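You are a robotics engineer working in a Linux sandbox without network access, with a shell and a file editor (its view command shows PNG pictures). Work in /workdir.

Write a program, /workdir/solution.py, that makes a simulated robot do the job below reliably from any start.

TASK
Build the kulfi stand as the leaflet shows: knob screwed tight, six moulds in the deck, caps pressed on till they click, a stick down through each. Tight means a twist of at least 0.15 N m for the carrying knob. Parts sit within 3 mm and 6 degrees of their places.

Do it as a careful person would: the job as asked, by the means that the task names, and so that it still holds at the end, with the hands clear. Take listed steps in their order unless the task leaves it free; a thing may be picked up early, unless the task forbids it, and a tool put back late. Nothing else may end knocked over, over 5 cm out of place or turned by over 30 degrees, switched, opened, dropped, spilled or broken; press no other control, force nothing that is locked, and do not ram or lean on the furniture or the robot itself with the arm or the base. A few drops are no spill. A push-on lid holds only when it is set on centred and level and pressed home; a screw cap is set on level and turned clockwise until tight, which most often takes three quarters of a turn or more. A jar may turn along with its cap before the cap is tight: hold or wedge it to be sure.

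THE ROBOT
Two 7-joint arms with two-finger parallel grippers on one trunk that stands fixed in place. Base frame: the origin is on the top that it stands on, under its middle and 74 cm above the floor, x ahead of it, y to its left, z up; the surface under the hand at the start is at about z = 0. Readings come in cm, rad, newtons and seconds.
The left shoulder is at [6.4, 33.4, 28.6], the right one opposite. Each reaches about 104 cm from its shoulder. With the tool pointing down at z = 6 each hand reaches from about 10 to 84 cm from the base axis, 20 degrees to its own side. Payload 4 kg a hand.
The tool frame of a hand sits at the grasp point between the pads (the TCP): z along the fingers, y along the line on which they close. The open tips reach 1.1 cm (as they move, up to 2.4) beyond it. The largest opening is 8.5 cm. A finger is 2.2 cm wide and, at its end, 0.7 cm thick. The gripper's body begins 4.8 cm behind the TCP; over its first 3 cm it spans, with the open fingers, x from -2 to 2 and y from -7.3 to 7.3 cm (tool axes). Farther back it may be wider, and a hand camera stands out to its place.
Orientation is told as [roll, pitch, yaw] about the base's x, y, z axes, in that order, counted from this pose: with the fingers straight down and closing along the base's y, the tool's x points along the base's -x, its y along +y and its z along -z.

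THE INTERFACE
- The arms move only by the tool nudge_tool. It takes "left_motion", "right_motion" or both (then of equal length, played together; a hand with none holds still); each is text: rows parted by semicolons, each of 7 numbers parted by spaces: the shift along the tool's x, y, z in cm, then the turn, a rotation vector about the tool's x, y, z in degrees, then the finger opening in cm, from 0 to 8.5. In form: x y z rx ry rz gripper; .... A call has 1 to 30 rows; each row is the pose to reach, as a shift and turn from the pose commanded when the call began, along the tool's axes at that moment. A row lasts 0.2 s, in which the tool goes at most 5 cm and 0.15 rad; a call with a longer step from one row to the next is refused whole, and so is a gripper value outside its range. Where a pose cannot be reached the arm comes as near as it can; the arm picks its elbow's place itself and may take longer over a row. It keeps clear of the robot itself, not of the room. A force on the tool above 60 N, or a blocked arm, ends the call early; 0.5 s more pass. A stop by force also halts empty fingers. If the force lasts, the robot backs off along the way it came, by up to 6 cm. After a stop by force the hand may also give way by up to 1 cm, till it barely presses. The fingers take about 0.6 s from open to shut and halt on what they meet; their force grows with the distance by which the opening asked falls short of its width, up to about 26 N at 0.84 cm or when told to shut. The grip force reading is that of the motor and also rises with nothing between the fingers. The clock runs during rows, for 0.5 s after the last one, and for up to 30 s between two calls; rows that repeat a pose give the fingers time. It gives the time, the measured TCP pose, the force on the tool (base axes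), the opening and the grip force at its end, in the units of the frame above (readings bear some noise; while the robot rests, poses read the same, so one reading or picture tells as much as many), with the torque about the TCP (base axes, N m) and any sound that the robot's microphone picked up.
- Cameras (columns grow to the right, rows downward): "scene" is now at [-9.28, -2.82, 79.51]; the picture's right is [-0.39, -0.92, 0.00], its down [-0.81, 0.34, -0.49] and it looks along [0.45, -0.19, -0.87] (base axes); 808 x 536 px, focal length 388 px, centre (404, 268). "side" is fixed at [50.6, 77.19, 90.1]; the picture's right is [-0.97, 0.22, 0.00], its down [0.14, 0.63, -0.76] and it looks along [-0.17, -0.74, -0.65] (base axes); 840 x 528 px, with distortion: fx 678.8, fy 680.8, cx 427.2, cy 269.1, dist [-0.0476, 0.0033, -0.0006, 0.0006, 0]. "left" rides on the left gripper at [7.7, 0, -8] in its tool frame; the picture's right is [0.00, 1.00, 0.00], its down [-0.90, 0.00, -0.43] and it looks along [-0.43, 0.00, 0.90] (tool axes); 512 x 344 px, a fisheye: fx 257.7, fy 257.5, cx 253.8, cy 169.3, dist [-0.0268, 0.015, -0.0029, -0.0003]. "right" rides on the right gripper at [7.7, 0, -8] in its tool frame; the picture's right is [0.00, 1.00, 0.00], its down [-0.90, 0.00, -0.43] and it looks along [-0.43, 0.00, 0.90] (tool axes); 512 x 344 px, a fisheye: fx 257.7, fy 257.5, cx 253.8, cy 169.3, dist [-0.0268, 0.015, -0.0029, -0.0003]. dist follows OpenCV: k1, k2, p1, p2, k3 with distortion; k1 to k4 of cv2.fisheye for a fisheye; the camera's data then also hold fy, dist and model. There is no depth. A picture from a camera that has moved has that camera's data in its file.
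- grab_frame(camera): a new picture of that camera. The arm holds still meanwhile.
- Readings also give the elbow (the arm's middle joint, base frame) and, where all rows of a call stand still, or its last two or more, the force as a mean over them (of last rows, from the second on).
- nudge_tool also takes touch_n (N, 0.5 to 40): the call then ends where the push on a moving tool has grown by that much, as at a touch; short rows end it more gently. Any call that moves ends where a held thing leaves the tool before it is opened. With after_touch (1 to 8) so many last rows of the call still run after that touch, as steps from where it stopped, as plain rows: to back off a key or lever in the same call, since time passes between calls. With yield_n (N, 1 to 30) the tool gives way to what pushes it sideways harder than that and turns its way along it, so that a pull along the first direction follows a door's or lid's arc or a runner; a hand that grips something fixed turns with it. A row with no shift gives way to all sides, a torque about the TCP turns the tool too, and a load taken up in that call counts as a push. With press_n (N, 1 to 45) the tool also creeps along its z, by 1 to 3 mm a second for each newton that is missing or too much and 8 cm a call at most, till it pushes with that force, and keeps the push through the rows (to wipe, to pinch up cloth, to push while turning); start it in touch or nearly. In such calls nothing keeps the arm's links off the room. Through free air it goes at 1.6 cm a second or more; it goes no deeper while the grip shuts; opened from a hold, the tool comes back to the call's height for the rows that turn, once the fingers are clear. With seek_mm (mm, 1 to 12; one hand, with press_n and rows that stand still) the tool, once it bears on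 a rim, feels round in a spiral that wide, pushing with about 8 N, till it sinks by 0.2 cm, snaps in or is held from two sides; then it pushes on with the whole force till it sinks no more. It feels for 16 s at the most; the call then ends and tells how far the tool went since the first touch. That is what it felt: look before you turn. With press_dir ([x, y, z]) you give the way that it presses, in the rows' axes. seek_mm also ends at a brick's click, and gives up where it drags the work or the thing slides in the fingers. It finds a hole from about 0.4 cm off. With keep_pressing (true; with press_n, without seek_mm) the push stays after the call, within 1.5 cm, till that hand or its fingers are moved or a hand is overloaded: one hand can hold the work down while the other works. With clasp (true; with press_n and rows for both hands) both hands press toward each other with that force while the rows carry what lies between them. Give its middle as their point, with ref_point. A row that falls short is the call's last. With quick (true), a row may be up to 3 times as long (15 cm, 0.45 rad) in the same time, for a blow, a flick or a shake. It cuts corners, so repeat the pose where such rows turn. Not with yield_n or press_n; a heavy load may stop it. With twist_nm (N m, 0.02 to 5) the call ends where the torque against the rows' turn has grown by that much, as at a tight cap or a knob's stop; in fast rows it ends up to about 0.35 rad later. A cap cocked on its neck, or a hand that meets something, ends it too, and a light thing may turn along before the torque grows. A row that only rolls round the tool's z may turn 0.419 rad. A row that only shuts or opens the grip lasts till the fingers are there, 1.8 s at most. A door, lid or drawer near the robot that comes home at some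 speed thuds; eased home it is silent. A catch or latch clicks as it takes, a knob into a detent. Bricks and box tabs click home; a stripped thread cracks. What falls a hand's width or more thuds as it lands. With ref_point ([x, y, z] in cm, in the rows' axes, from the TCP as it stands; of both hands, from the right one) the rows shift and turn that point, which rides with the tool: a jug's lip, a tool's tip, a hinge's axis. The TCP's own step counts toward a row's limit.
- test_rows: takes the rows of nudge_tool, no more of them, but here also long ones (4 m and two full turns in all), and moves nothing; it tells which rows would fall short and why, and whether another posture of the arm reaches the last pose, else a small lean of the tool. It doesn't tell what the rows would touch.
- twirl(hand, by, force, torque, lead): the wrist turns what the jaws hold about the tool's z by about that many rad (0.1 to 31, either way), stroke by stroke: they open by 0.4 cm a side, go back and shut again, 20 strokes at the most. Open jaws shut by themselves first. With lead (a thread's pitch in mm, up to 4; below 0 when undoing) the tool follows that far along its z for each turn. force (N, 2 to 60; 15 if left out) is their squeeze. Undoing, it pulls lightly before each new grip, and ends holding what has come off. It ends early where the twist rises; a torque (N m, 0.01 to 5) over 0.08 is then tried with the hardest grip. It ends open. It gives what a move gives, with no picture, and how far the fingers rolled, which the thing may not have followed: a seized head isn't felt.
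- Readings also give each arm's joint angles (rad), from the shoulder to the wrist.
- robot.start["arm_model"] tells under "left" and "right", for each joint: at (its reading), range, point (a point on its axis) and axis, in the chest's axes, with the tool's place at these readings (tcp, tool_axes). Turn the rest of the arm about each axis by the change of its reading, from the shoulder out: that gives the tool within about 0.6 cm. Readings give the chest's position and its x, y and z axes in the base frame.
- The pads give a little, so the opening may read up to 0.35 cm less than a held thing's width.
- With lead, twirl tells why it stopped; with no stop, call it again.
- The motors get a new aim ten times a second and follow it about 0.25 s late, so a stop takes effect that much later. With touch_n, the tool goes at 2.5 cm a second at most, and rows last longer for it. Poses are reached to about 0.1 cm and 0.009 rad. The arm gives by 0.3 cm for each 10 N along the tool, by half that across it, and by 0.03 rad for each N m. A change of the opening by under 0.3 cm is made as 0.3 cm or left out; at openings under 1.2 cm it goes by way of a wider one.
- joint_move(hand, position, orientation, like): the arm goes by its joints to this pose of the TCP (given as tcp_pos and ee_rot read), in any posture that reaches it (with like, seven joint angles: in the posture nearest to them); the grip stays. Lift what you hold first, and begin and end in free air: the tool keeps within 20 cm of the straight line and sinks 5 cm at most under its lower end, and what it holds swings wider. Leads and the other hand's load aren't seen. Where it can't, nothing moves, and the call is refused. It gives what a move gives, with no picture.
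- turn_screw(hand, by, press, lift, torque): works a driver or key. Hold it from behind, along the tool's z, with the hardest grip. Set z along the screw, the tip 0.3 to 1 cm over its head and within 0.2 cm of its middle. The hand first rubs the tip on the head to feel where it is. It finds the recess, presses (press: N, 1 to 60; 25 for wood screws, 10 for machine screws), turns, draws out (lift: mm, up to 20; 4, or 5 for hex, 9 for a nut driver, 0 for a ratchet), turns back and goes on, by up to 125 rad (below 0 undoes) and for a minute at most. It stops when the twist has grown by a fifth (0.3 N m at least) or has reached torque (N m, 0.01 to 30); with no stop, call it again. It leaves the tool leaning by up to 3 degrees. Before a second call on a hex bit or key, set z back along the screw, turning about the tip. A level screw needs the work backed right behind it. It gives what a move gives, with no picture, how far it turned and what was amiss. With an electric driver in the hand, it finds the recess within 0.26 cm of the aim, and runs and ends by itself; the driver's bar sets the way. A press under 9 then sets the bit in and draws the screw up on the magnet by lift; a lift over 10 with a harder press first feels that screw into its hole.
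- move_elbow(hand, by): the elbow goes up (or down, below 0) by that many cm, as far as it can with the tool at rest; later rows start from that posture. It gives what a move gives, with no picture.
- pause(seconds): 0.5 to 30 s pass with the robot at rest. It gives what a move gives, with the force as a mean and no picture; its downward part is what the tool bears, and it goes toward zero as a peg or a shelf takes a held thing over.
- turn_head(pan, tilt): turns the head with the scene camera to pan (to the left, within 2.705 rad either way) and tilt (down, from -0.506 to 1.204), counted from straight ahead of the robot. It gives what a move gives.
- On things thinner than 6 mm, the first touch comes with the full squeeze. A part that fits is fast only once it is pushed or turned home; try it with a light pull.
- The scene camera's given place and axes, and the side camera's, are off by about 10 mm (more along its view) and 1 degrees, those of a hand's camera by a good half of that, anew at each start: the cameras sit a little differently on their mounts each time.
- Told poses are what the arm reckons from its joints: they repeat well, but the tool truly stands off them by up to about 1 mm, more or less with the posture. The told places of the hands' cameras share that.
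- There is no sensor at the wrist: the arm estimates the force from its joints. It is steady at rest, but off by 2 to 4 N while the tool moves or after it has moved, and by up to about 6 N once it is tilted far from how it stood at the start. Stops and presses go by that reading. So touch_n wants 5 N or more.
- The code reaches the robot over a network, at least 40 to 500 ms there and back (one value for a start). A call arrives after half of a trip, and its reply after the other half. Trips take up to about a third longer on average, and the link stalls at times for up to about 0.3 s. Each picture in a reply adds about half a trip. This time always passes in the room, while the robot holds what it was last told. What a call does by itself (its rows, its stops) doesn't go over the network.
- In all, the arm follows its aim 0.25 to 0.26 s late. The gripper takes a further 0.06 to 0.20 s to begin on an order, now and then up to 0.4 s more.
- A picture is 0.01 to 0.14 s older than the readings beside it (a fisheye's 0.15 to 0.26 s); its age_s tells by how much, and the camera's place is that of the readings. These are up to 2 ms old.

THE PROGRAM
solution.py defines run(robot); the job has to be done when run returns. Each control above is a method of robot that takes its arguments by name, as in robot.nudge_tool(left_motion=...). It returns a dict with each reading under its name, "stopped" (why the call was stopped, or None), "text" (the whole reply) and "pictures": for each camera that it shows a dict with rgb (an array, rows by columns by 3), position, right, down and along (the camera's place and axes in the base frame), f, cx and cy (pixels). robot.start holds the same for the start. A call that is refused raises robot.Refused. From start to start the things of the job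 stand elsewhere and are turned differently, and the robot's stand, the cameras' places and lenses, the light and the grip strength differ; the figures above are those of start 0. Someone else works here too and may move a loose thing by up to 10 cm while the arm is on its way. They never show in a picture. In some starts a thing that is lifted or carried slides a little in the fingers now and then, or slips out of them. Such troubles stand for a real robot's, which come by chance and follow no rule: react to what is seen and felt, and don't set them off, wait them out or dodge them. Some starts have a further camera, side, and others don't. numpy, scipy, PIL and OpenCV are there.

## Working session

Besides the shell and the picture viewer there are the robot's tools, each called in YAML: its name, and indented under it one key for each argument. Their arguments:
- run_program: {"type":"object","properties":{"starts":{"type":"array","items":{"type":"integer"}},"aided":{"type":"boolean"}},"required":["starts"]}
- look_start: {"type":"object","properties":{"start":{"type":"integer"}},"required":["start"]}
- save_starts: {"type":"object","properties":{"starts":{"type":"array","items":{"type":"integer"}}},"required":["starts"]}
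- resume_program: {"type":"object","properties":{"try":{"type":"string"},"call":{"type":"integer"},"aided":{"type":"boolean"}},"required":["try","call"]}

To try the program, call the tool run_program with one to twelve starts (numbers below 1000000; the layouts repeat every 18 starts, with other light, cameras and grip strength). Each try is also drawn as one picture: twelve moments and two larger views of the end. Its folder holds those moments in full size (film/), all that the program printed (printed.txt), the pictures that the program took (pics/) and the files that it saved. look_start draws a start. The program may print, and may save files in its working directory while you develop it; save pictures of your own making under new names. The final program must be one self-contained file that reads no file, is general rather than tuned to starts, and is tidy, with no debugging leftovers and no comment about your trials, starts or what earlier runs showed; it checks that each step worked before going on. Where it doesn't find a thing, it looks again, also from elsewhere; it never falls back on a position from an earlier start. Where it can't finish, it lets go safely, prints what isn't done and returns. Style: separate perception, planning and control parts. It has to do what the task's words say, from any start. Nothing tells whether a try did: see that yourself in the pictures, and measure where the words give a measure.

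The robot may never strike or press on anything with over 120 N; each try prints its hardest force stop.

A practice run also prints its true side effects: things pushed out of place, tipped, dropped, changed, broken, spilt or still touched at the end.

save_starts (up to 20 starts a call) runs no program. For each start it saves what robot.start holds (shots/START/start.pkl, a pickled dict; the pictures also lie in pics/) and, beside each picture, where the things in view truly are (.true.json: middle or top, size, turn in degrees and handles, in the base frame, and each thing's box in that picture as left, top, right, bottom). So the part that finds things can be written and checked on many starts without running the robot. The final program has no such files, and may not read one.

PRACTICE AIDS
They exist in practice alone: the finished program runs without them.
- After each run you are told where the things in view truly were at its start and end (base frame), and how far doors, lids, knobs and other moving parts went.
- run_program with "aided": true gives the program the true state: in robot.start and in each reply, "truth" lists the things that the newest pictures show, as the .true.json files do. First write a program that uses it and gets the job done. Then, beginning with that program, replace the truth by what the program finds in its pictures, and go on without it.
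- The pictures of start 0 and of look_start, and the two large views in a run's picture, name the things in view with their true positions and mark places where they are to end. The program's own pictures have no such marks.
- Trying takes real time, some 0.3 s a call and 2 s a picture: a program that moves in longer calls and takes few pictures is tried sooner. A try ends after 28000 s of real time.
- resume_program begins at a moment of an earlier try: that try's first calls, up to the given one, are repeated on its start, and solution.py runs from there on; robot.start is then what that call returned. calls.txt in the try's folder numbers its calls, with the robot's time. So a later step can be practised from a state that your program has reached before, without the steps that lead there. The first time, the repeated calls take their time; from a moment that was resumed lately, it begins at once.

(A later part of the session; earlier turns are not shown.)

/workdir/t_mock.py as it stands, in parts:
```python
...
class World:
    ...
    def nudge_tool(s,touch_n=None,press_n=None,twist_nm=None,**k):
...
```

View /workdir/v/x.png

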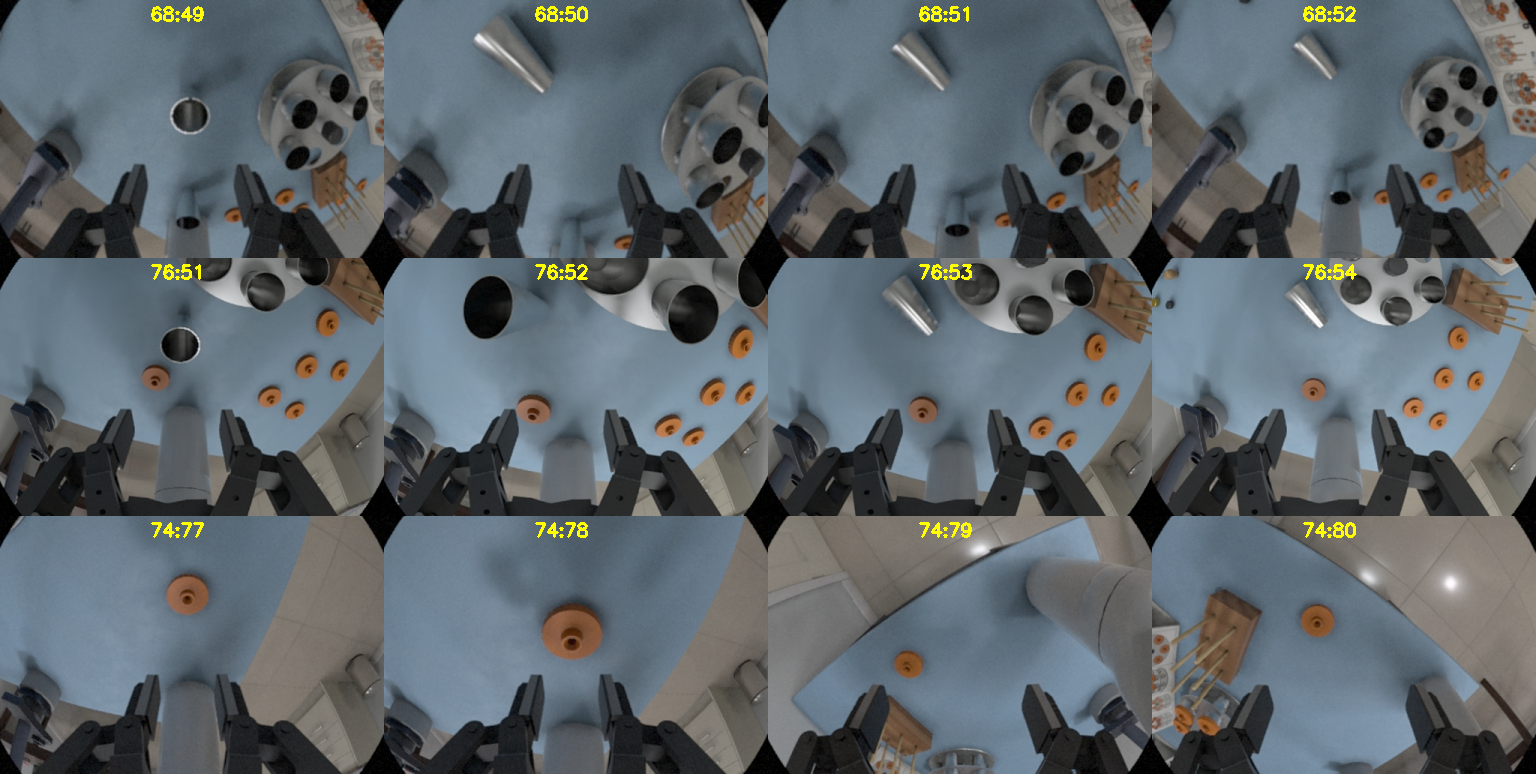

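run_program:
  starts: [78,79,80,81,82,83,84,85,86,87,88,89]

```text
start 78: the program ran to its end; ended at 898 s after 556 calls; force stops 0; side effects: none; picture: runs/027_start78/film.png
truly, at the start (base frame, cm): kulfi stand base middle [35.6, -6.0, 4.4], turned -88.0 degrees; six-hole deck middle [43.1, 27.2, 1.1], turned -93.0 degrees; kulfi mould middle [11.9, -0.5, 4.3], turned -129.0 degrees; bamboo stick middle [35.9, -27.4, 7.4], turned 98.0 degrees; kulfi mould middle [13.9, 20.3, 4.3], turned -56.0 degrees; bamboo stick middle [36.5, -31.9, 7.4], turned 98.0 degrees; kulfi mould middle [17.2, 13.0, 4.3], turned -72.0 degrees; bamboo stick middle [37.2, -36.3, 7.4], turned 98.0 degrees; kulfi mould middle [20.6, 0.0, 4.3], turned -126.0 degrees; bamboo stick middle [39.8, -26.8, 7.4], turned 98.0 degrees; kulfi mould middle [36.9, 9.5, 4.3], turned 88.0 degrees; bamboo stick middle [40.5, -31.3, 7.4], turned 98.0 degrees; kulfi mould middle [25.0, 19.6, 4.3], turned -167.0 degrees; bamboo stick middle [41.1, -35.7, 7.4], turned 98.0 degrees; carrying knob middle [44.8, 9.4, 1.4], turned -82.0 degrees; mould cap middle [11.0, -9.4, 1.0], turned 70.0 degrees
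truly, at the end (base frame, cm): kulfi stand base middle [35.6, -6.0, 4.4], turned -88.0 degrees; six-hole deck middle [35.7, -6.0, 6.5], turned -137.0 degrees; kulfi mould middle [29.1, -7.5, 4.9], turned -41.0 degrees; bamboo stick middle [40.1, -10.8, 7.8], turned 156.0 degrees; kulfi mould middle [40.1, -10.8, 4.9], turned -17.0 degrees; bamboo stick middle [37.5, 0.3, 7.8], turned 145.0 degrees; kulfi mould middle [31.1, -1.2, 4.9], turned -36.0 degrees; bamboo stick middle [33.7, -12.3, 7.8], turned 136.0 degrees; kulfi mould middle [37.5, 0.2, 4.9], turned -165.0 degrees; bamboo stick middle [42.1, -4.4, 7.8], turned 126.0 degrees; kulfi mould middle [42.1, -4.5, 4.9], turned 113.0 degrees; bamboo stick middle [31.2, -1.2, 7.8], turned 169.0 degrees; kulfi mould middle [33.7, -12.3, 4.9], turned 143.0 degrees; bamboo stick middle [29.2, -7.5, 7.8], turned 151.0 degrees; carrying knob middle [35.6, -6.0, 9.0], turned 107.0 degrees; mould cap middle [37.5, 0.2, 9.4], turned -31.0 degrees
The kulfi stand is built.

start 79: the program ran to its end; ended at 921 s after 504 calls; force stops 0; side effects: none; picture: runs/027_start79/film.png
truly, at the start (base frame, cm): kulfi stand base middle [40.9, -30.0, 4.4], turned -97.0 degrees; six-hole deck middle [48.4, 1.8, 1.1], turned -90.0 degrees; kulfi mould middle [23.7, 5.4, 4.3], turned 60.0 degrees; bamboo stick middle [41.9, -48.8, 7.4], turned 93.0 degrees; kulfi mould middle [18.3, -10.5, 4.3], turned -156.0 degrees; bamboo stick middle [42.1, -53.3, 7.4], turned 93.0 degrees; kulfi mould middle [28.0, -7.9, 4.3], turned -41.0 degrees; bamboo stick middle [42.3, -57.8, 7.4], turned 93.0 degrees; kulfi mould middle [39.7, -12.6, 4.3], turned 13.0 degrees; bamboo stick middle [45.9, -48.6, 7.4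], turned 93.0 degrees; kulfi mould middle [49.1, -13.2, 4.3], turned -49.0 degrees; bamboo stick middle [46.1, -53.1, 7.4], turned 93.0 degrees; kulfi mould middle [25.9, -19.5, 4.3], turned -11.0 degrees; bamboo stick middle [46.3, -57.6, 7.4], turned 93.0 degrees; carrying knob middle [51.8, -44.1, 1.4], turned 125.0 degrees; mould cap middle [27.5, -63.9, 1.0], turned -107.0 degrees
truly, at the end (base frame, cm): kulfi stand base middle [40.8, -30.1, 4.4], turned -97.0 degrees; six-hole deck middle [40.9, -30.2, 6.5], turned -124.0 degrees; kulfi mould middle [40.3, -36.7, 4.9], turned -68.0 degrees; bamboo stick middle [46.8, -27.2, 7.8], turned 125.0 degrees; kulfi mould middle [34.9, -33.0, 4.9], turned -160.0 degrees; bamboo stick middle [40.3, -36.7, 7.8], turned 152.0 degrees; kulfi mould middle [35.3, -26.4, 4.9], turned -89.0 degrees; bamboo stick middle [34.9, -33.0, 7.8], turned 127.0 degrees; kulfi mould middle [46.7, -27.3, 4.9], turned 39.0 degrees; bamboo stick middle [46.2, -33.8, 7.8], turned 136.0 degrees; kulfi mould middle [46.2, -33.8, 4.9], turned -87.0 degrees; bamboo stick middle [41.4, -23.5, 7.8], turned 134.0 degrees; kulfi mould middle [41.3, -23.5, 4.9], turned -111.0 degrees; bamboo stick middle [35.4, -26.4, 7.8], turned 137.0 degrees; carrying knob middle [40.8, -30.1, 9.0], turned 172.0 degrees; mould cap middle [41.3, -23.5, 9.4], turned -60.0 degrees
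The kulfi stand is built.

start 80: the program ran to its end; ended at 840 s after 521 calls; force stops 0; side effects: none; picture: runs/027_start80/film.png
truly, at the start (base frame, cm): kulfi stand base middle [36.8, -29.0, 4.4], turned -91.0 degrees; six-hole deck middle [42.7, 2.5, 1.1], turned -97.0 degrees; kulfi mould middle [18.1, -18.2, 4.3], turned -157.0 degrees; bamboo stick middle [43.3, -49.4, 7.4], turned 95.0 degrees; kulfi mould middle [31.2, -12.6, 4.3], turned 130.0 degrees; bamboo stick middle [43.7, -53.9, 7.4], turned 95.0 degrees; kulfi mould middle [1.3, -12.7, 4.3], turned 7.0 degrees; bamboo stick middle [44.0, -58.4, 7.4], turned 95.0 degrees; kulfi mould middle [14.8, -36.5, 4.3], turned 74.0 degrees; bamboo stick middle [47.3, -49.1, 7.4], turned 95.0 degrees; kulfi mould middle [38.9, -12.3, 4.3], turned 81.0 degrees; bamboo stick middle [47.7, -53.5, 7.4], turned 95.0 degrees; kulfi mould middle [24.4, -0.3, 4.3], turned 86.0 degrees; bamboo stick middle [48.0, -58.0, 7.4], turned 95.0 degrees; carrying knob middle [55.8, -59.3, 1.4], turned 154.0 degrees; mould cap middle [27.6, -46.8, 1.0], turned 0.0 degrees
truly, at the end (base frame, cm): kulfi stand base middle [36.8, -29.0, 4.4], turned -91.0 degrees; six-hole deck middle [36.8, -29.0, 6.5], turned -136.0 degrees; kulfi mould middle [30.2, -30.6, 4.9], turned -166.0 degrees; bamboo stick middle [43.2, -27.4, 7.8], turned 128.0 degrees; kulfi mould middle [38.6, -22.7, 4.9], turned 16.0 degrees; bamboo stick middle [34.9, -35.3, 7.8], turned 143.0 degrees; kulfi mould middle [41.4, -33.7, 4.9], turned -52.0 degrees; bamboo stick middle [30.3, -30.6, 7.8], turned 111.0 degrees; kulfi mould middle [34.9, -35.4, 4.9], turned 22.0 degrees; bamboo stick middle [41.4, -33.7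, 7.8], turned 118.0 degrees; kulfi mould middle [43.2, -27.4, 4.9], turned 56.0 degrees; bamboo stick middle [38.6, -22.6, 7.8], turned 126.0 degrees; kulfi mould middle [32.2, -24.3, 4.9], turned 7.0 degrees; bamboo stick middle [32.2, -24.3, 7.8], turned 143.0 degrees; carrying knob middle [36.8, -29.0, 9.0], turned -77.0 degrees; mould cap middle [43.2, -27.4, 9.4], turned -37.0 degrees
The kulfi stand is built.

start 81: the program ran to its end; ended at 1175 s after 561 calls; force stops 0; side effects: none; picture: runs/027_start81/film.png
truly, at the start (base frame, cm): kulfi stand base middle [39.5, -9.2, 4.4], turned -86.0 degrees; six-hole deck middle [49.5, 23.2, 1.1], turned -89.0 degrees; kulfi mould middle [33.6, 9.7, 4.3], turned -12.0 degrees; bamboo stick middle [34.6, -32.4, 7.4], turned 100.0 degrees; kulfi mould middle [40.9, 6.3, 4.3], turned 6.0 degrees; bamboo stick middle [35.4, -36.9, 7.4], turned 100.0 degrees; kulfi mould middle [29.7, 21.7, 4.3], turned -106.0 degrees; bamboo stick middle [36.2, -41.3, 7.4], turned 100.0 degrees; kulfi mould middle [18.5, -7.0, 4.3], turned -6.0 degrees; bamboo stick middle [38.6, -31.7, 7.4], turned 100.0 degrees; kulfi mould middle [14.5, 6.0, 4.3], turned 66.0 degrees; bamboo stick middle [39.4, -36.2, 7.4], turned 100.0 degrees; kulfi mould middle [22.5, 10.3, 4.3], turned -11.0 degrees; bamboo stick middle [40.2, -40.6, 7.4], turned 100.0 degrees; carrying knob middle [46.4, -27.9, 1.4], turned 0.0 degrees; mould cap middle [15.2, -44.3, 1.0], turned 49.0 degrees
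truly, at the end (base frame, cm): kulfi stand base middle [39.4, -9.2, 4.4], turned -87.0 degrees; six-hole deck middle [39.4, -9.2, 6.5], turned -128.0 degrees; kulfi mould middle [45.4, -6.7, 4.9], turned -13.0 degrees; bamboo stick middle [44.6, -13.2, 7.8], turned 162.0 degrees; kulfi mould middle [44.6, -13.2, 4.9], turned -14.0 degrees; bamboo stick middle [40.3, -2.6, 7.8], turned 165.0 degrees; kulfi mould middle [38.5, -15.8, 4.9], turned -122.0 degrees; bamboo stick middle [33.3, -11.7, 7.8], turned 161.0 degrees; kulfi mould middle [34.2, -5.1, 4.9], turned -68.0 degrees; bamboo stick middle [45.4, -6.7, 7.8], turned 131.0 degrees; kulfi mould middle [33.3, -11.8, 4.9], turned 37.0 degrees; bamboo stick middle [38.5, -15.7, 7.8], turned 167.0 degrees; kulfi mould middle [40.3, -2.7, 4.9], turned 29.0 degrees; bamboo stick middle [34.2, -5.1, 7.8], turned 157.0 degrees; carrying knob middle [39.4, -9.2, 9.0], turned 80.0 degrees; mould cap middle [34.2, -5.1, 9.4], turned 150.0 degrees
The kulfi stand is built.

start 82: the program ran to its end; ended at 829 s after 519 calls; force stops 0; side effects: none; picture: runs/027_start82/film.png
truly, at the start (base frame, cm): kulfi stand base middle [39.7, -54.1, 4.4], turned -170.0 degrees; six-hole deck middle [48.4, -17.3, 1.1], turned -97.0 degrees; kulfi mould middle [13.7, -20.9, 4.3], turned 14.0 degrees; bamboo stick middle [42.8, -70.5, 7.4], turned 90.0 degrees; kulfi mould middle [34.9, -33.0, 4.3], turned -53.0 degrees; bamboo stick middle [42.8, -75.0, 7.4], turned 90.0 degrees; kulfi mould middle [28.4, -13.4, 4.3], turned -6.0 degrees; bamboo stick middle [42.8, -79.5, 7.4], turned 90.0 degrees; kulfi mould middle [23.8, -28.7, 4.3], turned 108.0 degrees; bamboo stick middle [46.8, -70.5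, 7.4], turned 90.0 degrees; kulfi mould middle [16.8, -7.5, 4.3], turned -136.0 degrees; bamboo stick middle [46.8, -75.0, 7.4], turned 90.0 degrees; kulfi mould middle [23.8, -42.8, 4.3], turned 114.0 degrees; bamboo stick middle [46.8, -79.5, 7.4], turned 90.0 degrees; carrying knob middle [46.9, -35.8, 1.4], turned -15.0 degrees; mould cap middle [26.4, -75.7, 1.0], turned 133.0 degrees
truly, at the end (base frame, cm): kulfi stand base middle [39.7, -54.0, 4.4], turned -170.0 degrees; six-hole deck middle [39.8, -54.0, 6.5], turned -149.0 degrees; kulfi mould middle [43.1, -59.7, 4.9], turned -68.0 degrees; bamboo stick middle [42.9, -48.3, 7.8], turned 114.0 degrees; kulfi mould middle [46.3, -53.9, 4.9], turned -81.0 degrees; bamboo stick middle [43.2, -59.6, 7.8], turned 103.0 degrees; kulfi mould middle [43.0, -48.2, 4.9], turned -137.0 degrees; bamboo stick middle [36.4, -48.2, 7.8], turned 115.0 degrees; kulfi mould middle [33.2, -54.1, 4.9], turned 124.0 degrees; bamboo stick middle [46.3, -53.8, 7.8], turned 105.0 degrees; kulfi mould middle [36.4, -48.3, 4.9], turned 131.0 degrees; bamboo stick middle [36.5, -59.7, 7.8], turned 94.0 degrees; kulfi mould middle [36.6, -59.6, 4.9], turned 56.0 degrees; bamboo stick middle [33.1, -54.1, 7.8], turned 104.0 degrees; carrying knob middle [39.7, -54.0, 9.0], turned 105.0 degrees; mould cap middle [43.0, -48.2, 9.4], turned 166.0 degrees
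The kulfi stand is built.

start 83: the program ran to its end; ended at 1006 s after 575 calls; force stops 0; side effects: none; picture: runs/027_start83/film.png
truly, at the start (base frame, cm): kulfi stand base middle [40.3, -20.8, 4.4], turned -87.0 degrees; six-hole deck middle [51.4, 13.1, 1.1], turned -94.0 degrees; kulfi mould middle [25.1, -24.6, 4.3], turned 179.0 degrees; bamboo stick middle [44.2, -37.1, 7.4], turned 99.0 degrees; kulfi mould middle [29.5, 4.2, 4.3], turned 32.0 degrees; bamboo stick middle [44.9, -41.6, 7.4], turned 99.0 degrees; kulfi mould middle [8.2, 18.5, 4.3], turned -173.0 degrees; bamboo stick middle [45.5, -46.0, 7.4], turned 99.0 degrees; kulfi mould middle [26.1, -34.8, 4.3], turned -122.0 degrees; bamboo stick middle [48.1, -36.5, 7.4], turned 99.0 degrees; kulfi mould middle [40.0, -3.5, 4.3], turned -23.0 degrees; bamboo stick middle [48.8, -40.9, 7.4], turned 99.0 degrees; kulfi mould middle [23.8, -7.0, 4.3], turned -173.0 degrees; bamboo stick middle [49.5, -45.4, 7.4], turned 99.0 degrees; carrying knob middle [13.4, -40.1, 1.4], turned -160.0 degrees; mould cap middle [25.3, -16.1, 1.0], turned 175.0 degrees
truly, at the end (base frame, cm): kulfi stand base middle [40.3, -20.8, 4.4], turned -87.0 degrees; six-hole deck middle [40.4, -20.8, 6.5], turned -123.0 degrees; kulfi mould middle [34.4, -23.7, 4.9], turned -153.0 degrees; bamboo stick middle [46.2, -17.8, 7.8], turned 127.0 degrees; kulfi mould middle [34.8, -17.2, 4.9], turned -33.0 degrees; bamboo stick middle [40.0, -27.3, 7.8], turned 157.0 degrees; kulfi mould middle [45.8, -24.4, 4.9], turned 146.0 degrees; bamboo stick middle [34.5, -23.8, 7.8], turned 118.0 degrees; kulfi mould middle [40.0, -27.4, 4.9], turned -176.0 degrees; bamboo stick middle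 [45.8, -24.4, 7.8], turned 139.0 degrees; kulfi mould middle [46.2, -17.9, 4.9], turned -41.0 degrees; bamboo stick middle [40.8, -14.2, 7.8], turned 137.0 degrees; kulfi mould middle [40.7, -14.3, 4.9], turned 69.0 degrees; bamboo stick middle [34.9, -17.2, 7.8], turned 144.0 degrees; carrying knob middle [40.3, -20.8, 9.0], turned -21.0 degrees; mould cap middle [45.8, -24.4, 9.4], turned 100.0 degrees
The kulfi stand is built.

start 84: the program ran to its end; ended at 954 s after 522 calls; force stops 0; side effects: none; picture: runs/027_start84/film.png
truly, at the start (base frame, cm): kulfi stand base middle [37.8, -38.0, 4.4], turned -90.0 degrees; six-hole deck middle [52.5, -7.5, 1.1], turned -88.0 degrees; kulfi mould middle [20.0, -31.8, 4.3], turned -57.0 degrees; bamboo stick middle [45.1, -56.9, 7.4], turned 81.0 degrees; kulfi mould middle [24.5, -19.6, 4.3], turned -152.0 degrees; bamboo stick middle [44.4, -61.3, 7.4], turned 81.0 degrees; kulfi mould middle [31.1, -9.9, 4.3], turned -130.0 degrees; bamboo stick middle [43.6, -65.8, 7.4], turned 81.0 degrees; kulfi mould middle [11.4, -21.5, 4.3], turned 156.0 degrees; bamboo stick middle [49.0, -57.5, 7.4], turned 81.0 degrees; kulfi mould middle [37.6, -24.6, 4.3], turned -176.0 degrees; bamboo stick middle [48.3, -62.0, 7.4], turned 81.0 degrees; kulfi mould middle [22.8, -9.2, 4.3], turned 92.0 degrees; bamboo stick middle [47.6, -66.4, 7.4], turned 81.0 degrees; carrying knob middle [36.3, -63.1, 1.4], turned -103.0 degrees; mould cap middle [18.7, -75.0, 1.0], turned -50.0 degrees
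truly, at the end (base frame, cm): kulfi stand base middle [37.8, -37.7, 4.4], turned -95.0 degrees; six-hole deck middle [37.7, -37.7, 6.5], turned -130.0 degrees; kulfi mould middle [31.5, -40.0, 4.9], turned -10.0 degrees; bamboo stick middle [42.8, -42.0, 7.8], turned 98.0 degrees; kulfi mould middle [42.8, -41.9, 4.9], turned 159.0 degrees; bamboo stick middle [38.9, -31.3, 7.8], turned 98.0 degrees; kulfi mould middle [38.8, -31.2, 4.9], turned 122.0 degrees; bamboo stick middle [36.6, -44.3, 7.8], turned 99.0 degrees; kulfi mould middle [36.6, -44.3, 4.9], turned 24.0 degrees; bamboo stick middle [43.9, -35.4, 7.8], turned 108.0 degrees; kulfi mould middle [43.9, -35.4, 4.9], turned 166.0 degrees; bamboo stick middle [32.8, -33.5, 7.8], turned 136.0 degrees; kulfi mould middle [32.7, -33.5, 4.9], turned 25.0 degrees; bamboo stick middle [31.6, -40.0, 7.8], turned 101.0 degrees; carrying knob middle [37.8, -37.7, 9.0], turned 148.0 degrees; mould cap middle [36.6, -44.3, 9.4], turned -24.0 degrees
The kulfi stand is built.

start 85: the program ran to its end; ended at 880 s after 527 calls; force stops 0; side effects: none; picture: runs/027_start85/film.png
truly, at the start (base frame, cm): kulfi stand base middle [37.8, -38.0, 4.4], turned -90.0 degrees; six-hole deck middle [47.8, -8.2, 1.1], turned -93.0 degrees; kulfi mould middle [19.4, -29.3, 4.3], turned -176.0 degrees; bamboo stick middle [46.9, -58.9, 7.4], turned 94.0 degrees; kulfi mould middle [29.7, -14.7, 4.3], turned -24.0 degrees; bamboo stick middle [47.2, -63.4, 7.4], turned 94.0 degrees; kulfi mould middle [12.4, -8.8, 4.3], turned -84.0 degrees; bamboo stick middle [47.5, -67.9, 7.4], turned 94.0 degrees; kulfi mould middle [22.6, -35.9, 4.3], turned 166.0 degrees; bamboo stick middle [50.9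, -58.6, 7.4], turned 94.0 degrees; kulfi mould middle [43.5, -22.6, 4.3], turned 102.0 degrees; bamboo stick middle [51.2, -63.1, 7.4], turned 94.0 degrees; kulfi mould middle [30.7, -24.0, 4.3], turned -11.0 degrees; bamboo stick middle [51.5, -67.6, 7.4], turned 94.0 degrees; carrying knob middle [12.0, -42.4, 1.4], turned -128.0 degrees; mould cap middle [39.9, -62.1, 1.0], turned 71.0 degrees
truly, at the end (base frame, cm): kulfi stand base middle [37.8, -37.9, 4.4], turned -91.0 degrees; six-hole deck middle [37.8, -37.9, 6.5], turned -133.0 degrees; kulfi mould middle [42.6, -42.3, 4.9], turned 153.0 degrees; bamboo stick middle [44.1, -35.9, 7.8], turned 122.0 degrees; kulfi mould middle [32.9, -33.5, 4.9], turned -75.0 degrees; bamboo stick middle [39.3, -31.4, 7.8], turned 101.0 degrees; kulfi mould middle [31.5, -39.8, 4.9], turned -117.0 degrees; bamboo stick middle [32.9, -33.5, 7.8], turned 132.0 degrees; kulfi mould middle [36.4, -44.3, 4.9], turned 108.0 degrees; bamboo stick middle [42.6, -42.4, 7.8], turned 120.0 degrees; kulfi mould middle [44.1, -35.9, 4.9], turned 80.0 degrees; bamboo stick middle [36.4, -44.3, 7.8], turned 152.0 degrees; kulfi mould middle [39.2, -31.4, 4.9], turned -84.0 degrees; bamboo stick middle [31.6, -39.7, 7.8], turned 118.0 degrees; carrying knob middle [37.8, -37.9, 9.0], turned 53.0 degrees; mould cap middle [32.9, -33.5, 9.4], turned 159.0 degrees
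The kulfi stand is built.

start 86: the program ran to its end; ended at 946 s after 558 calls; force stops 0; side effects: none; picture: runs/027_start86/film.png
truly, at the start (base frame, cm): kulfi stand base middle [41.0, -25.1, 4.4], turned -82.0 degrees; six-hole deck middle [43.0, 0.1, 1.1], turned -62.0 degrees; kulfi mould middle [17.5, -13.6, 4.3], turned -32.0 degrees; bamboo stick middle [38.3, -40.5, 7.4], turned 76.0 degrees; kulfi mould middle [13.5, -24.4, 4.3], turned 48.0 degrees; bamboo stick middle [37.2, -44.9, 7.4], turned 76.0 degrees; kulfi mould middle [26.2, -34.1, 4.3], turned -71.0 degrees; bamboo stick middle [36.1, -49.2, 7.4], turned 76.0 degrees; kulfi mould middle [24.0, 0.9, 4.3], turned -113.0 degrees; bamboo stick middle [42.2, -41.4, 7.4], turned 76.0 degrees; kulfi mould middle [21.3, -26.0, 4.3], turned -175.0 degrees; bamboo stick middle [41.1, -45.8, 7.4], turned 76.0 degrees; kulfi mould middle [15.4, 7.6, 4.3], turned 135.0 degrees; bamboo stick middle [40.0, -50.2, 7.4], turned 76.0 degrees; carrying knob middle [49.4, -47.6, 1.4], turned -13.0 degrees; mould cap middle [16.1, -38.1, 1.0], turned -115.0 degrees
truly, at the end (base frame, cm): kulfi stand base middle [41.1, -25.2, 4.4], turned -82.0 degrees; six-hole deck middle [41.2, -25.2, 6.5], turned -94.0 degrees; kulfi mould middle [38.2, -19.2, 4.9], turned -125.0 degrees; bamboo stick middle [44.6, -19.6, 7.8], turned 130.0 degrees; kulfi mould middle [44.0, -31.0, 4.9], turned -33.0 degrees; bamboo stick middle [44.0, -31.0, 7.8], turned 113.0 degrees; kulfi mould middle [34.5, -24.8, 4.9], turned -40.0 degrees; bamboo stick middle [38.3, -19.1, 7.8], turned 114.0 degrees; kulfi mould middle [47.7, -25.6, 4.9], turned -164.0 degrees; bamboo stick middle [47.8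, -25.5, 7.8], turned 99.0 degrees; kulfi mould middle [37.4, -30.7, 4.9], turned -117.0 degrees; bamboo stick middle [37.4, -30.7, 7.8], turned 123.0 degrees; kulfi mould middle [44.7, -19.6, 4.9], turned 146.0 degrees; bamboo stick middle [34.5, -24.7, 7.8], turned 121.0 degrees; carrying knob middle [41.1, -25.2, 9.0], turned 116.0 degrees; mould cap middle [34.5, -24.8, 9.4], turned -3.0 degrees
The kulfi stand is built.

start 87: the program ran to its end; ended at 981 s after 542 calls; force stops 0; side effects: none; picture: runs/027_start87/film.png
truly, at the start (base frame, cm): kulfi stand base middle [37.8, -18.0, 4.4], turned -90.0 degrees; six-hole deck middle [46.8, 11.5, 1.1], turned -90.0 degrees; kulfi mould middle [21.3, -14.2, 4.3], turned -147.0 degrees; bamboo stick middle [40.9, -40.5, 7.4], turned 80.0 degrees; kulfi mould middle [20.0, -3.5, 4.3], turned -162.0 degrees; bamboo stick middle [40.1, -44.9, 7.4], turned 80.0 degrees; kulfi mould middle [9.6, 7.2, 4.3], turned -125.0 degrees; bamboo stick middle [39.3, -49.3, 7.4], turned 80.0 degrees; kulfi mould middle [30.6, 5.3, 4.3], turned -152.0 degrees; bamboo stick middle [44.8, -41.2, 7.4], turned 80.0 degrees; kulfi mould middle [32.7, 18.0, 4.3], turned -54.0 degrees; bamboo stick middle [44.0, -45.6, 7.4], turned 80.0 degrees; kulfi mould middle [11.6, 16.5, 4.3], turned -19.0 degrees; bamboo stick middle [43.3, -50.0, 7.4], turned 80.0 degrees; carrying knob middle [55.3, -46.3, 1.4], turned 162.0 degrees; mould cap middle [16.5, -34.8, 1.0], turned -80.0 degrees
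truly, at the end (base frame, cm): kulfi stand base middle [37.8, -18.0, 4.4], turned -90.0 degrees; six-hole deck middle [37.8, -17.9, 6.5], turned -113.0 degrees; kulfi mould middle [43.9, -20.4, 4.9], turned 170.0 degrees; bamboo stick middle [43.9, -20.4, 7.8], turned 111.0 degrees; kulfi mould middle [36.9, -11.4, 4.9], turned -101.0 degrees; bamboo stick middle [38.7, -24.4, 7.8], turned 120.0 degrees; kulfi mould middle [32.5, -21.9, 4.9], turned -141.0 degrees; bamboo stick middle [37.0, -11.4, 7.8], turned 105.0 degrees; kulfi mould middle [43.0, -13.9, 4.9], turned -147.0 degrees; bamboo stick middle [43.1, -13.8, 7.8], turned 84.0 degrees; kulfi mould middle [31.7, -15.3, 4.9], turned -104.0 degrees; bamboo stick middle [32.5, -21.9, 7.8], turned 144.0 degrees; kulfi mould middle [38.6, -24.4, 4.9], turned -30.0 degrees; bamboo stick middle [31.7, -15.4, 7.8], turned 162.0 degrees; carrying knob middle [37.8, -18.0, 9.0], turned -56.0 degrees; mould cap middle [32.5, -21.9, 9.4], turned -114.0 degrees
The kulfi stand is built.

start 88: the program ran to its end; ended at 972 s after 539 calls; force stops 0; side effects: none; picture: runs/027_start88/film.png
truly, at the start (base frame, cm): kulfi stand base middle [41.2, -14.3, 4.4], turned 95.0 degrees; six-hole deck middle [48.5, 12.2, 1.1], turned -92.0 degrees; kulfi mould middle [31.5, 4.5, 4.3], turned -117.0 degrees; bamboo stick middle [42.6, -35.9, 7.4], turned 100.0 degrees; kulfi mould middle [19.2, -10.8, 4.3], turned -15.0 degrees; bamboo stick middle [43.4, -40.3, 7.4], turned 100.0 degrees; kulfi mould middle [13.7, 3.1, 4.3], turned -69.0 degrees; bamboo stick middle [44.1, -44.8, 7.4], turned 100.0 degrees; kulfi mould middle [13.5, -20.8, 4.3], turned -144.0 degrees; bamboo stick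 middle [46.6, -35.2, 7.4], turned 100.0 degrees; kulfi mould middle [23.9, 0.7, 4.3], turned -93.0 degrees; bamboo stick middle [47.3, -39.7, 7.4], turned 100.0 degrees; kulfi mould middle [27.7, 18.6, 4.3], turned 167.0 degrees; bamboo stick middle [48.1, -44.1, 7.4], turned 100.0 degrees; carrying knob middle [21.2, -27.1, 1.4], turned 75.0 degrees; mould cap middle [31.7, -30.3, 1.0], turned 144.0 degrees
truly, at the end (base frame, cm): kulfi stand base middle [41.0, -14.1, 4.4], turned 92.0 degrees; six-hole deck middle [41.0, -14.1, 6.5], turned -118.0 degrees; kulfi mould middle [46.5, -10.6, 4.9], turned -130.0 degrees; bamboo stick middle [46.8, -17.1, 7.8], turned 126.0 degrees; kulfi mould middle [35.1, -11.0, 4.9], turned -74.0 degrees; bamboo stick middle [41.2, -20.8, 7.8], turned 154.0 degrees; kulfi mould middle [35.3, -17.6, 4.9], turned -85.0 degrees; bamboo stick middle [35.4, -17.6, 7.8], turned 115.0 degrees; kulfi mould middle [46.8, -17.1, 4.9], turned 153.0 degrees; bamboo stick middle [46.6, -10.6, 7.8], turned 143.0 degrees; kulfi mould middle [40.8, -7.5, 4.9], turned 152.0 degrees; bamboo stick middle [40.8, -7.5, 7.8], turned 99.0 degrees; kulfi mould middle [41.2, -20.7, 4.9], turned 40.0 degrees; bamboo stick middle [35.2, -11.0, 7.8], turned 152.0 degrees; carrying knob middle [41.0, -14.1, 9.0], turned 167.0 degrees; mould cap middle [46.5, -10.6, 9.4], turned 87.0 degrees
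The kulfi stand is built.

start 89: the program ran to its end; ended at 904 s after 569 calls; force stops 0; side effects: none; picture: runs/027_start89/film.png
truly, at the start (base frame, cm): kulfi stand base middle [41.5, 0.1, 4.4], turned 12.0 degrees; six-hole deck middle [50.3, 32.6, 1.1], turned -95.0 degrees; kulfi mould middle [28.9, 16.9, 4.3], turned -150.0 degrees; bamboo stick middle [42.5, -16.2, 7.4], turned 87.0 degrees; kulfi mould middle [29.3, 24.9, 4.3], turned 100.0 degrees; bamboo stick middle [42.3, -20.7, 7.4], turned 87.0 degrees; kulfi mould middle [16.9, 39.2, 4.3], turned -12.0 degrees; bamboo stick middle [42.1, -25.2, 7.4], turned 87.0 degrees; kulfi mould middle [8.9, 12.6, 4.3], turned -128.0 degrees; bamboo stick middle [46.5, -16.4, 7.4], turned 87.0 degrees; kulfi mould middle [8.6, 23.4, 4.3], turned 49.0 degrees; bamboo stick middle [46.3, -20.8, 7.4], turned 87.0 degrees; kulfi mould middle [22.9, 0.4, 4.3], turned 44.0 degrees; bamboo stick middle [46.1, -25.3, 7.4], turned 87.0 degrees; carrying knob middle [28.3, -23.4, 1.4], turned -95.0 degrees; mould cap middle [11.2, -4.7, 1.0], turned 163.0 degrees
truly, at the end (base frame, cm): kulfi stand base middle [41.5, 0.1, 4.4], turned 13.0 degrees; six-hole deck middle [41.6, 0.0, 6.5], turned -137.0 degrees; kulfi mould middle [43.5, 6.3, 4.9], turned 176.0 degrees; bamboo stick middle [46.1, -4.7, 7.8], turned 77.0 degrees; kulfi mould middle [37.0, 4.9, 4.9], turned 102.0 degrees; bamboo stick middle [39.6, -6.3, 7.8], turned 95.0 degrees; kulfi mould middle [46.1, -4.8, 4.9], turned -166.0 degrees; bamboo stick middle [35.1, -1.4, 7.8], turned 122.0 degrees; kulfi mould middle [35.1, -1.5, 4.9], turned -2.0 degrees; bamboo stick middle [48.0, 1.5, 7.8], turned 104.0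 degrees; kulfi mould middle [39.6, -6.3, 4.9], turned 40.0 degrees; bamboo stick middle [43.5, 6.3, 7.8], turned 127.0 degrees; kulfi mould middle [48.0, 1.5, 4.9], turned 91.0 degrees; bamboo stick middle [37.1, 5.0, 7.8], turned 127.0 degrees; carrying knob middle [41.5, 0.1, 9.0], turned 30.0 degrees; mould cap middle [43.5, 6.3, 9.4], turned -150.0 degrees
The kulfi stand is built.
```

```bash
cd /workdir; cmp solution.py solution_final_026.py.bak && echo same; python - <<'E'
import glob,numpy as np,cv2
ims=[]
for s in range(78,90):
    fs=sorted(glob.glob(f'runs/027_start{s}/pics/*t.png'),key=lambda f:int(f.split('/')[-1].split('_')[0]))
    im=cv2.imread(fs[-1]);im=(255*(im/255)**.7).astype(np.uint8)
    cv2.putText(im,str(s),(20,330),0,.8,(0,255,255),2);ims.append(cv2.resize(im,(384,258),interpolation=cv2.INTER_AREA))
cv2.imwrite('v/x.png',np.vstack([np.hstack(ims[i:i+4]) for i in range(0,12,4)]))
for run in [f'026_start{s}' for s in range(66,78)]+[f'027_start{s}' for s in range(78,90)]:
    L=[l.split() for l in open(f'runs/{run}/calls.txt') if l[0].isdigit()]
    g=[int(l[0]) for l in L if l[-1]=='grab_frame']
    a,b=max(zip(g,g[1:]),key=lambda p:p[1]-p[0])
    print(run,a,b,b-a,end=' | ')
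E
sed -n 128,142p runs/026_start70/calls.txt
```

```text
same
026_start66 77 136 59 | 026_start67 91 158 67 | 026_start68 74 145 71 | 026_start69 76 134 58 | 026_start70 94 158 64 | 026_start71 77 135 58 | 026_start72 74 138 64 | 026_start73 103 162 59 | 026_start74 77 140 63 | 026_start75 86 144 58 | 026_start76 95 156 61 | 026_start77 73 131 58 | 027_start78 77 136 59 | 027_start79 76 134 58 | 027_start80 80 140 60 | 027_start81 90 154 64 | 027_start82 74 132 58 | 027_start83 98 162 64 | 027_start84 77 135 58 | 027_start85 91 158 67 | 027_start86 74 132 58 | 027_start87 77 142 65 | 027_start88 87 149 62 | 027_start89 77 145 68 | 128 253.8 s nudge_tool
129 255.0 s nudge_tool
130 260.0 s nudge_tool
131 261.1 s nudge_tool
132 263.0 s nudge_tool
133 270.1 s nudge_tool
134 271.9 s nudge_tool
135 277.0 s nudge_tool
136 278.0 s nudge_tool
137 279.4 s nudge_tool
138 286.1 s nudge_tool
139 287.7 s nudge_tool
140 292.8 s nudge_tool
141 293.8 s nudge_tool
142 295.7 s nudge_tool
```

View /workdir/v/x.png

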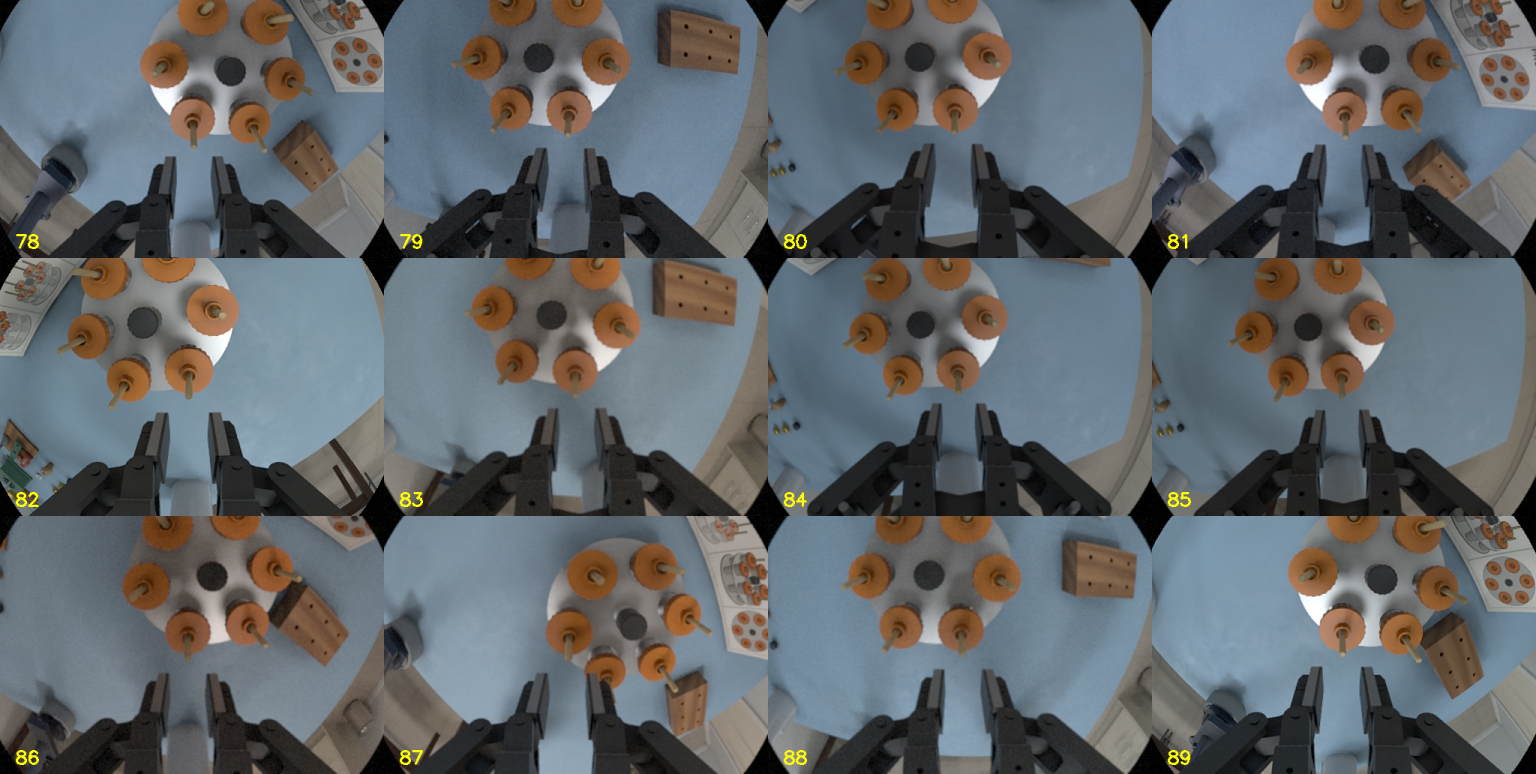

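```bash
cd /workdir; sed -n 146,159p runs/026_start70/calls.txt; cat > solution.py <<'E'
import numpy as np
def run(robot):
    print("start", robot.start["right_tcp_pos"], robot.start["right_width"])
    def say(tag, o):
        T = {t["name"]: t["yaw"] for t in o.get("truth", []) if "knob" in t["name"] or "base" in t["name"]}
        print(tag, "Mz %.2f" % o["right_moment"][2], "w", o["right_width"], "yaw %.1f" % np.degrees(o["right_ee_rot"][2]), T)
    say("open", robot.nudge_tool(right_motion="0 0 0 0 0 0 4.8; 0 0 0 0 0 0 4.8"))
    say("shut", robot.nudge_tool(right_motion="0 0 0 0 0 0 0; 0 0 0 0 0 0 0"))
    for k in range(8):
        say(k, robot.nudge_tool(right_motion="0 0 0 0 0 2.5 0; 0 0 0 0 0 2.5 0; 0 0 0 0 0 2.5 0"))
E
```

```text
146 301.7 s nudge_tool
147 303.1 s nudge_tool
148 304.1 s nudge_tool
149 305.6 s nudge_tool
150 306.4 s nudge_tool
151 307.4 s nudge_tool
152 308.8 s nudge_tool
153 309.9 s nudge_tool
154 311.3 s nudge_tool
155 312.5 s nudge_tool
156 314.3 s move_elbow
157 317.4 s nudge_tool
158 317.5 s grab_frame
159 317.9 s test_rows
```

resume_program:
  try: "026_start70"
  call: 154
  aided: true

```text
start 70: the program ran to its end; ended at 324 s after 10 calls; force stops 0; side effects: kulfi knob is still touched; picture: runs/028_start70/film.png
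truly, at the start (base frame, cm): kulfi stand base middle [41.2, -14.3, 4.4], turned 95.0 degrees; six-hole deck middle [48.5, 12.2, 1.1], turned -92.0 degrees; kulfi mould middle [31.5, 4.5, 4.3], turned -117.0 degrees; bamboo stick middle [42.6, -35.9, 7.4], turned 100.0 degrees; kulfi mould middle [19.2, -10.8, 4.3], turned -15.0 degrees; bamboo stick middle [43.4, -40.3, 7.4], turned 100.0 degrees; kulfi mould middle [13.7, 3.1, 4.3], turned -69.0 degrees; bamboo stick middle [44.1, -44.8, 7.4], turned 100.0 degrees; kulfi mould middle [13.5, -20.8, 4.3], turned -144.0 degrees; bamboo stick middle [46.6, -35.2, 7.4], turned 100.0 degrees; kulfi mould middle [23.9, 0.7, 4.3], turned -93.0 degrees; bamboo stick middle [47.3, -39.6, 7.4], turned 100.0 degrees; kulfi mould middle [27.6, 18.6, 4.3], turned 167.0 degrees; bamboo stick middle [48.1, -44.1, 7.4], turned 100.0 degrees; carrying knob middle [21.2, -27.1, 1.4], turned 75.0 degrees; mould cap middle [31.7, -30.3, 1.0], turned 144.0 degrees
truly, at the end (base frame, cm): kulfi stand base middle [41.0, -14.2, 4.4], turned 92.0 degrees; six-hole deck middle [41.0, -14.1, 6.5], turned -119.0 degrees; kulfi mould middle [31.5, 4.5, 4.3], turned -117.0 degrees; bamboo stick middle [42.6, -35.9, 7.4], turned 100.0 degrees; kulfi mould middle [19.2, -10.8, 4.3], turned -15.0 degrees; bamboo stick middle [43.4, -40.3, 7.4], turned 100.0 degrees; kulfi mould middle [13.7, 3.1, 4.3], turned -69.0 degrees; bamboo stick middle [44.1, -44.8, 7.4], turned 100.0 degrees; kulfi mould middle [13.5, -20.8, 4.3], turned -144.0 degrees; bamboo stick middle [46.6, -35.2, 7.4], turned 100.0 degrees; kulfi mould middle [23.9, 0.7, 4.3], turned -93.0 degrees; bamboo stick middle [47.3, -39.6, 7.4], turned 100.0 degrees; kulfi mould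 middle [27.6, 18.6, 4.3], turned 167.0 degrees; bamboo stick middle [48.1, -44.1, 7.4], turned 100.0 degrees; carrying knob middle [41.0, -14.2, 9.0], turned 173.0 degrees; mould cap middle [31.7, -30.3, 1.0], turned 144.0 degrees
start [41.02, -14.19, 10.71] 4.85
open Mz -0.12 w 4.85 yaw -31.8 {'kulfi stand base': 93.0, 'carrying knob': -169.0}
shut Mz -0.21 w 2.93 yaw -31.8 {'kulfi stand base': 93.0, 'carrying knob': -169.0}
0 Mz 0.11 w 2.93 yaw -34.2 {'kulfi stand base': 93.0, 'carrying knob': -171.0}
1 Mz 0.19 w 2.93 yaw -36.6 {'kulfi stand base': 93.0, 'carrying knob': -174.0}
2 Mz 0.06 w 2.93 yaw -38.8 {'kulfi stand base': 93.0, 'carrying knob': -176.0}
3 Mz 0.35 w 2.93 yaw -41.4 {'kulfi stand base': 93.0, 'carrying knob': -178.0}
4 Mz 0.16 w 2.93 yaw -43.7 {'kulfi stand base': 93.0, 'carrying knob': 180.0}
5 Mz 0.08 w 2.93 yaw -46.4 {'kulfi stand base': 93.0, 'carrying knob': 177.0}
6 Mz 0.20 w 2.93 yaw -49.0 {'kulfi stand base': 93.0, 'carrying knob': 175.0}
7 Mz 0.21 w 2.88 yaw -51.5 {'kulfi stand base': 92.0, 'carrying knob': 173.0}
```

```bash
cd /workdir; cat > solution.py <<'E'
import numpy as np
def run(robot):
    def rows(a, w, n=3): return "; ".join([f"0 0 0 0 0 {a} {w}"] * n)
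    def say(tag, o):
        T = [t["yaw"] for t in o.get("truth", []) if "knob" in t["name"] or "base" in t["name"]]
        ps = [robot.pause(seconds=1.0)["right_moment"][2] for _ in range(4)]
        print(tag, "%.2f | %.3f sd %.2f" % (o["right_moment"][2], np.mean(ps), np.std(ps)), "yaw %.1f" % np.degrees(o["right_ee_rot"][2]), T)
    for k in range(3): say("air cw", robot.nudge_tool(right_motion=rows(4, 4.8)))
    for k in range(3): say("air ccw", robot.nudge_tool(right_motion=rows(-4, 4.8)))
    say("shut", robot.nudge_tool(right_motion=rows(0, 0)))
    for k in range(4): say("on", robot.nudge_tool(right_motion=rows(2.5, 0)))
    for k in range(6): say("undo", robot.nudge_tool(right_motion=rows(-5, 0)))
    for k in range(5): say("undo", robot.nudge_tool(right_motion=rows(-20, 0)))
    for k in range(22): say("do", robot.nudge_tool(right_motion=rows(15 if k < 4 else 5, 0)))
E
```

```text
(no output)
```

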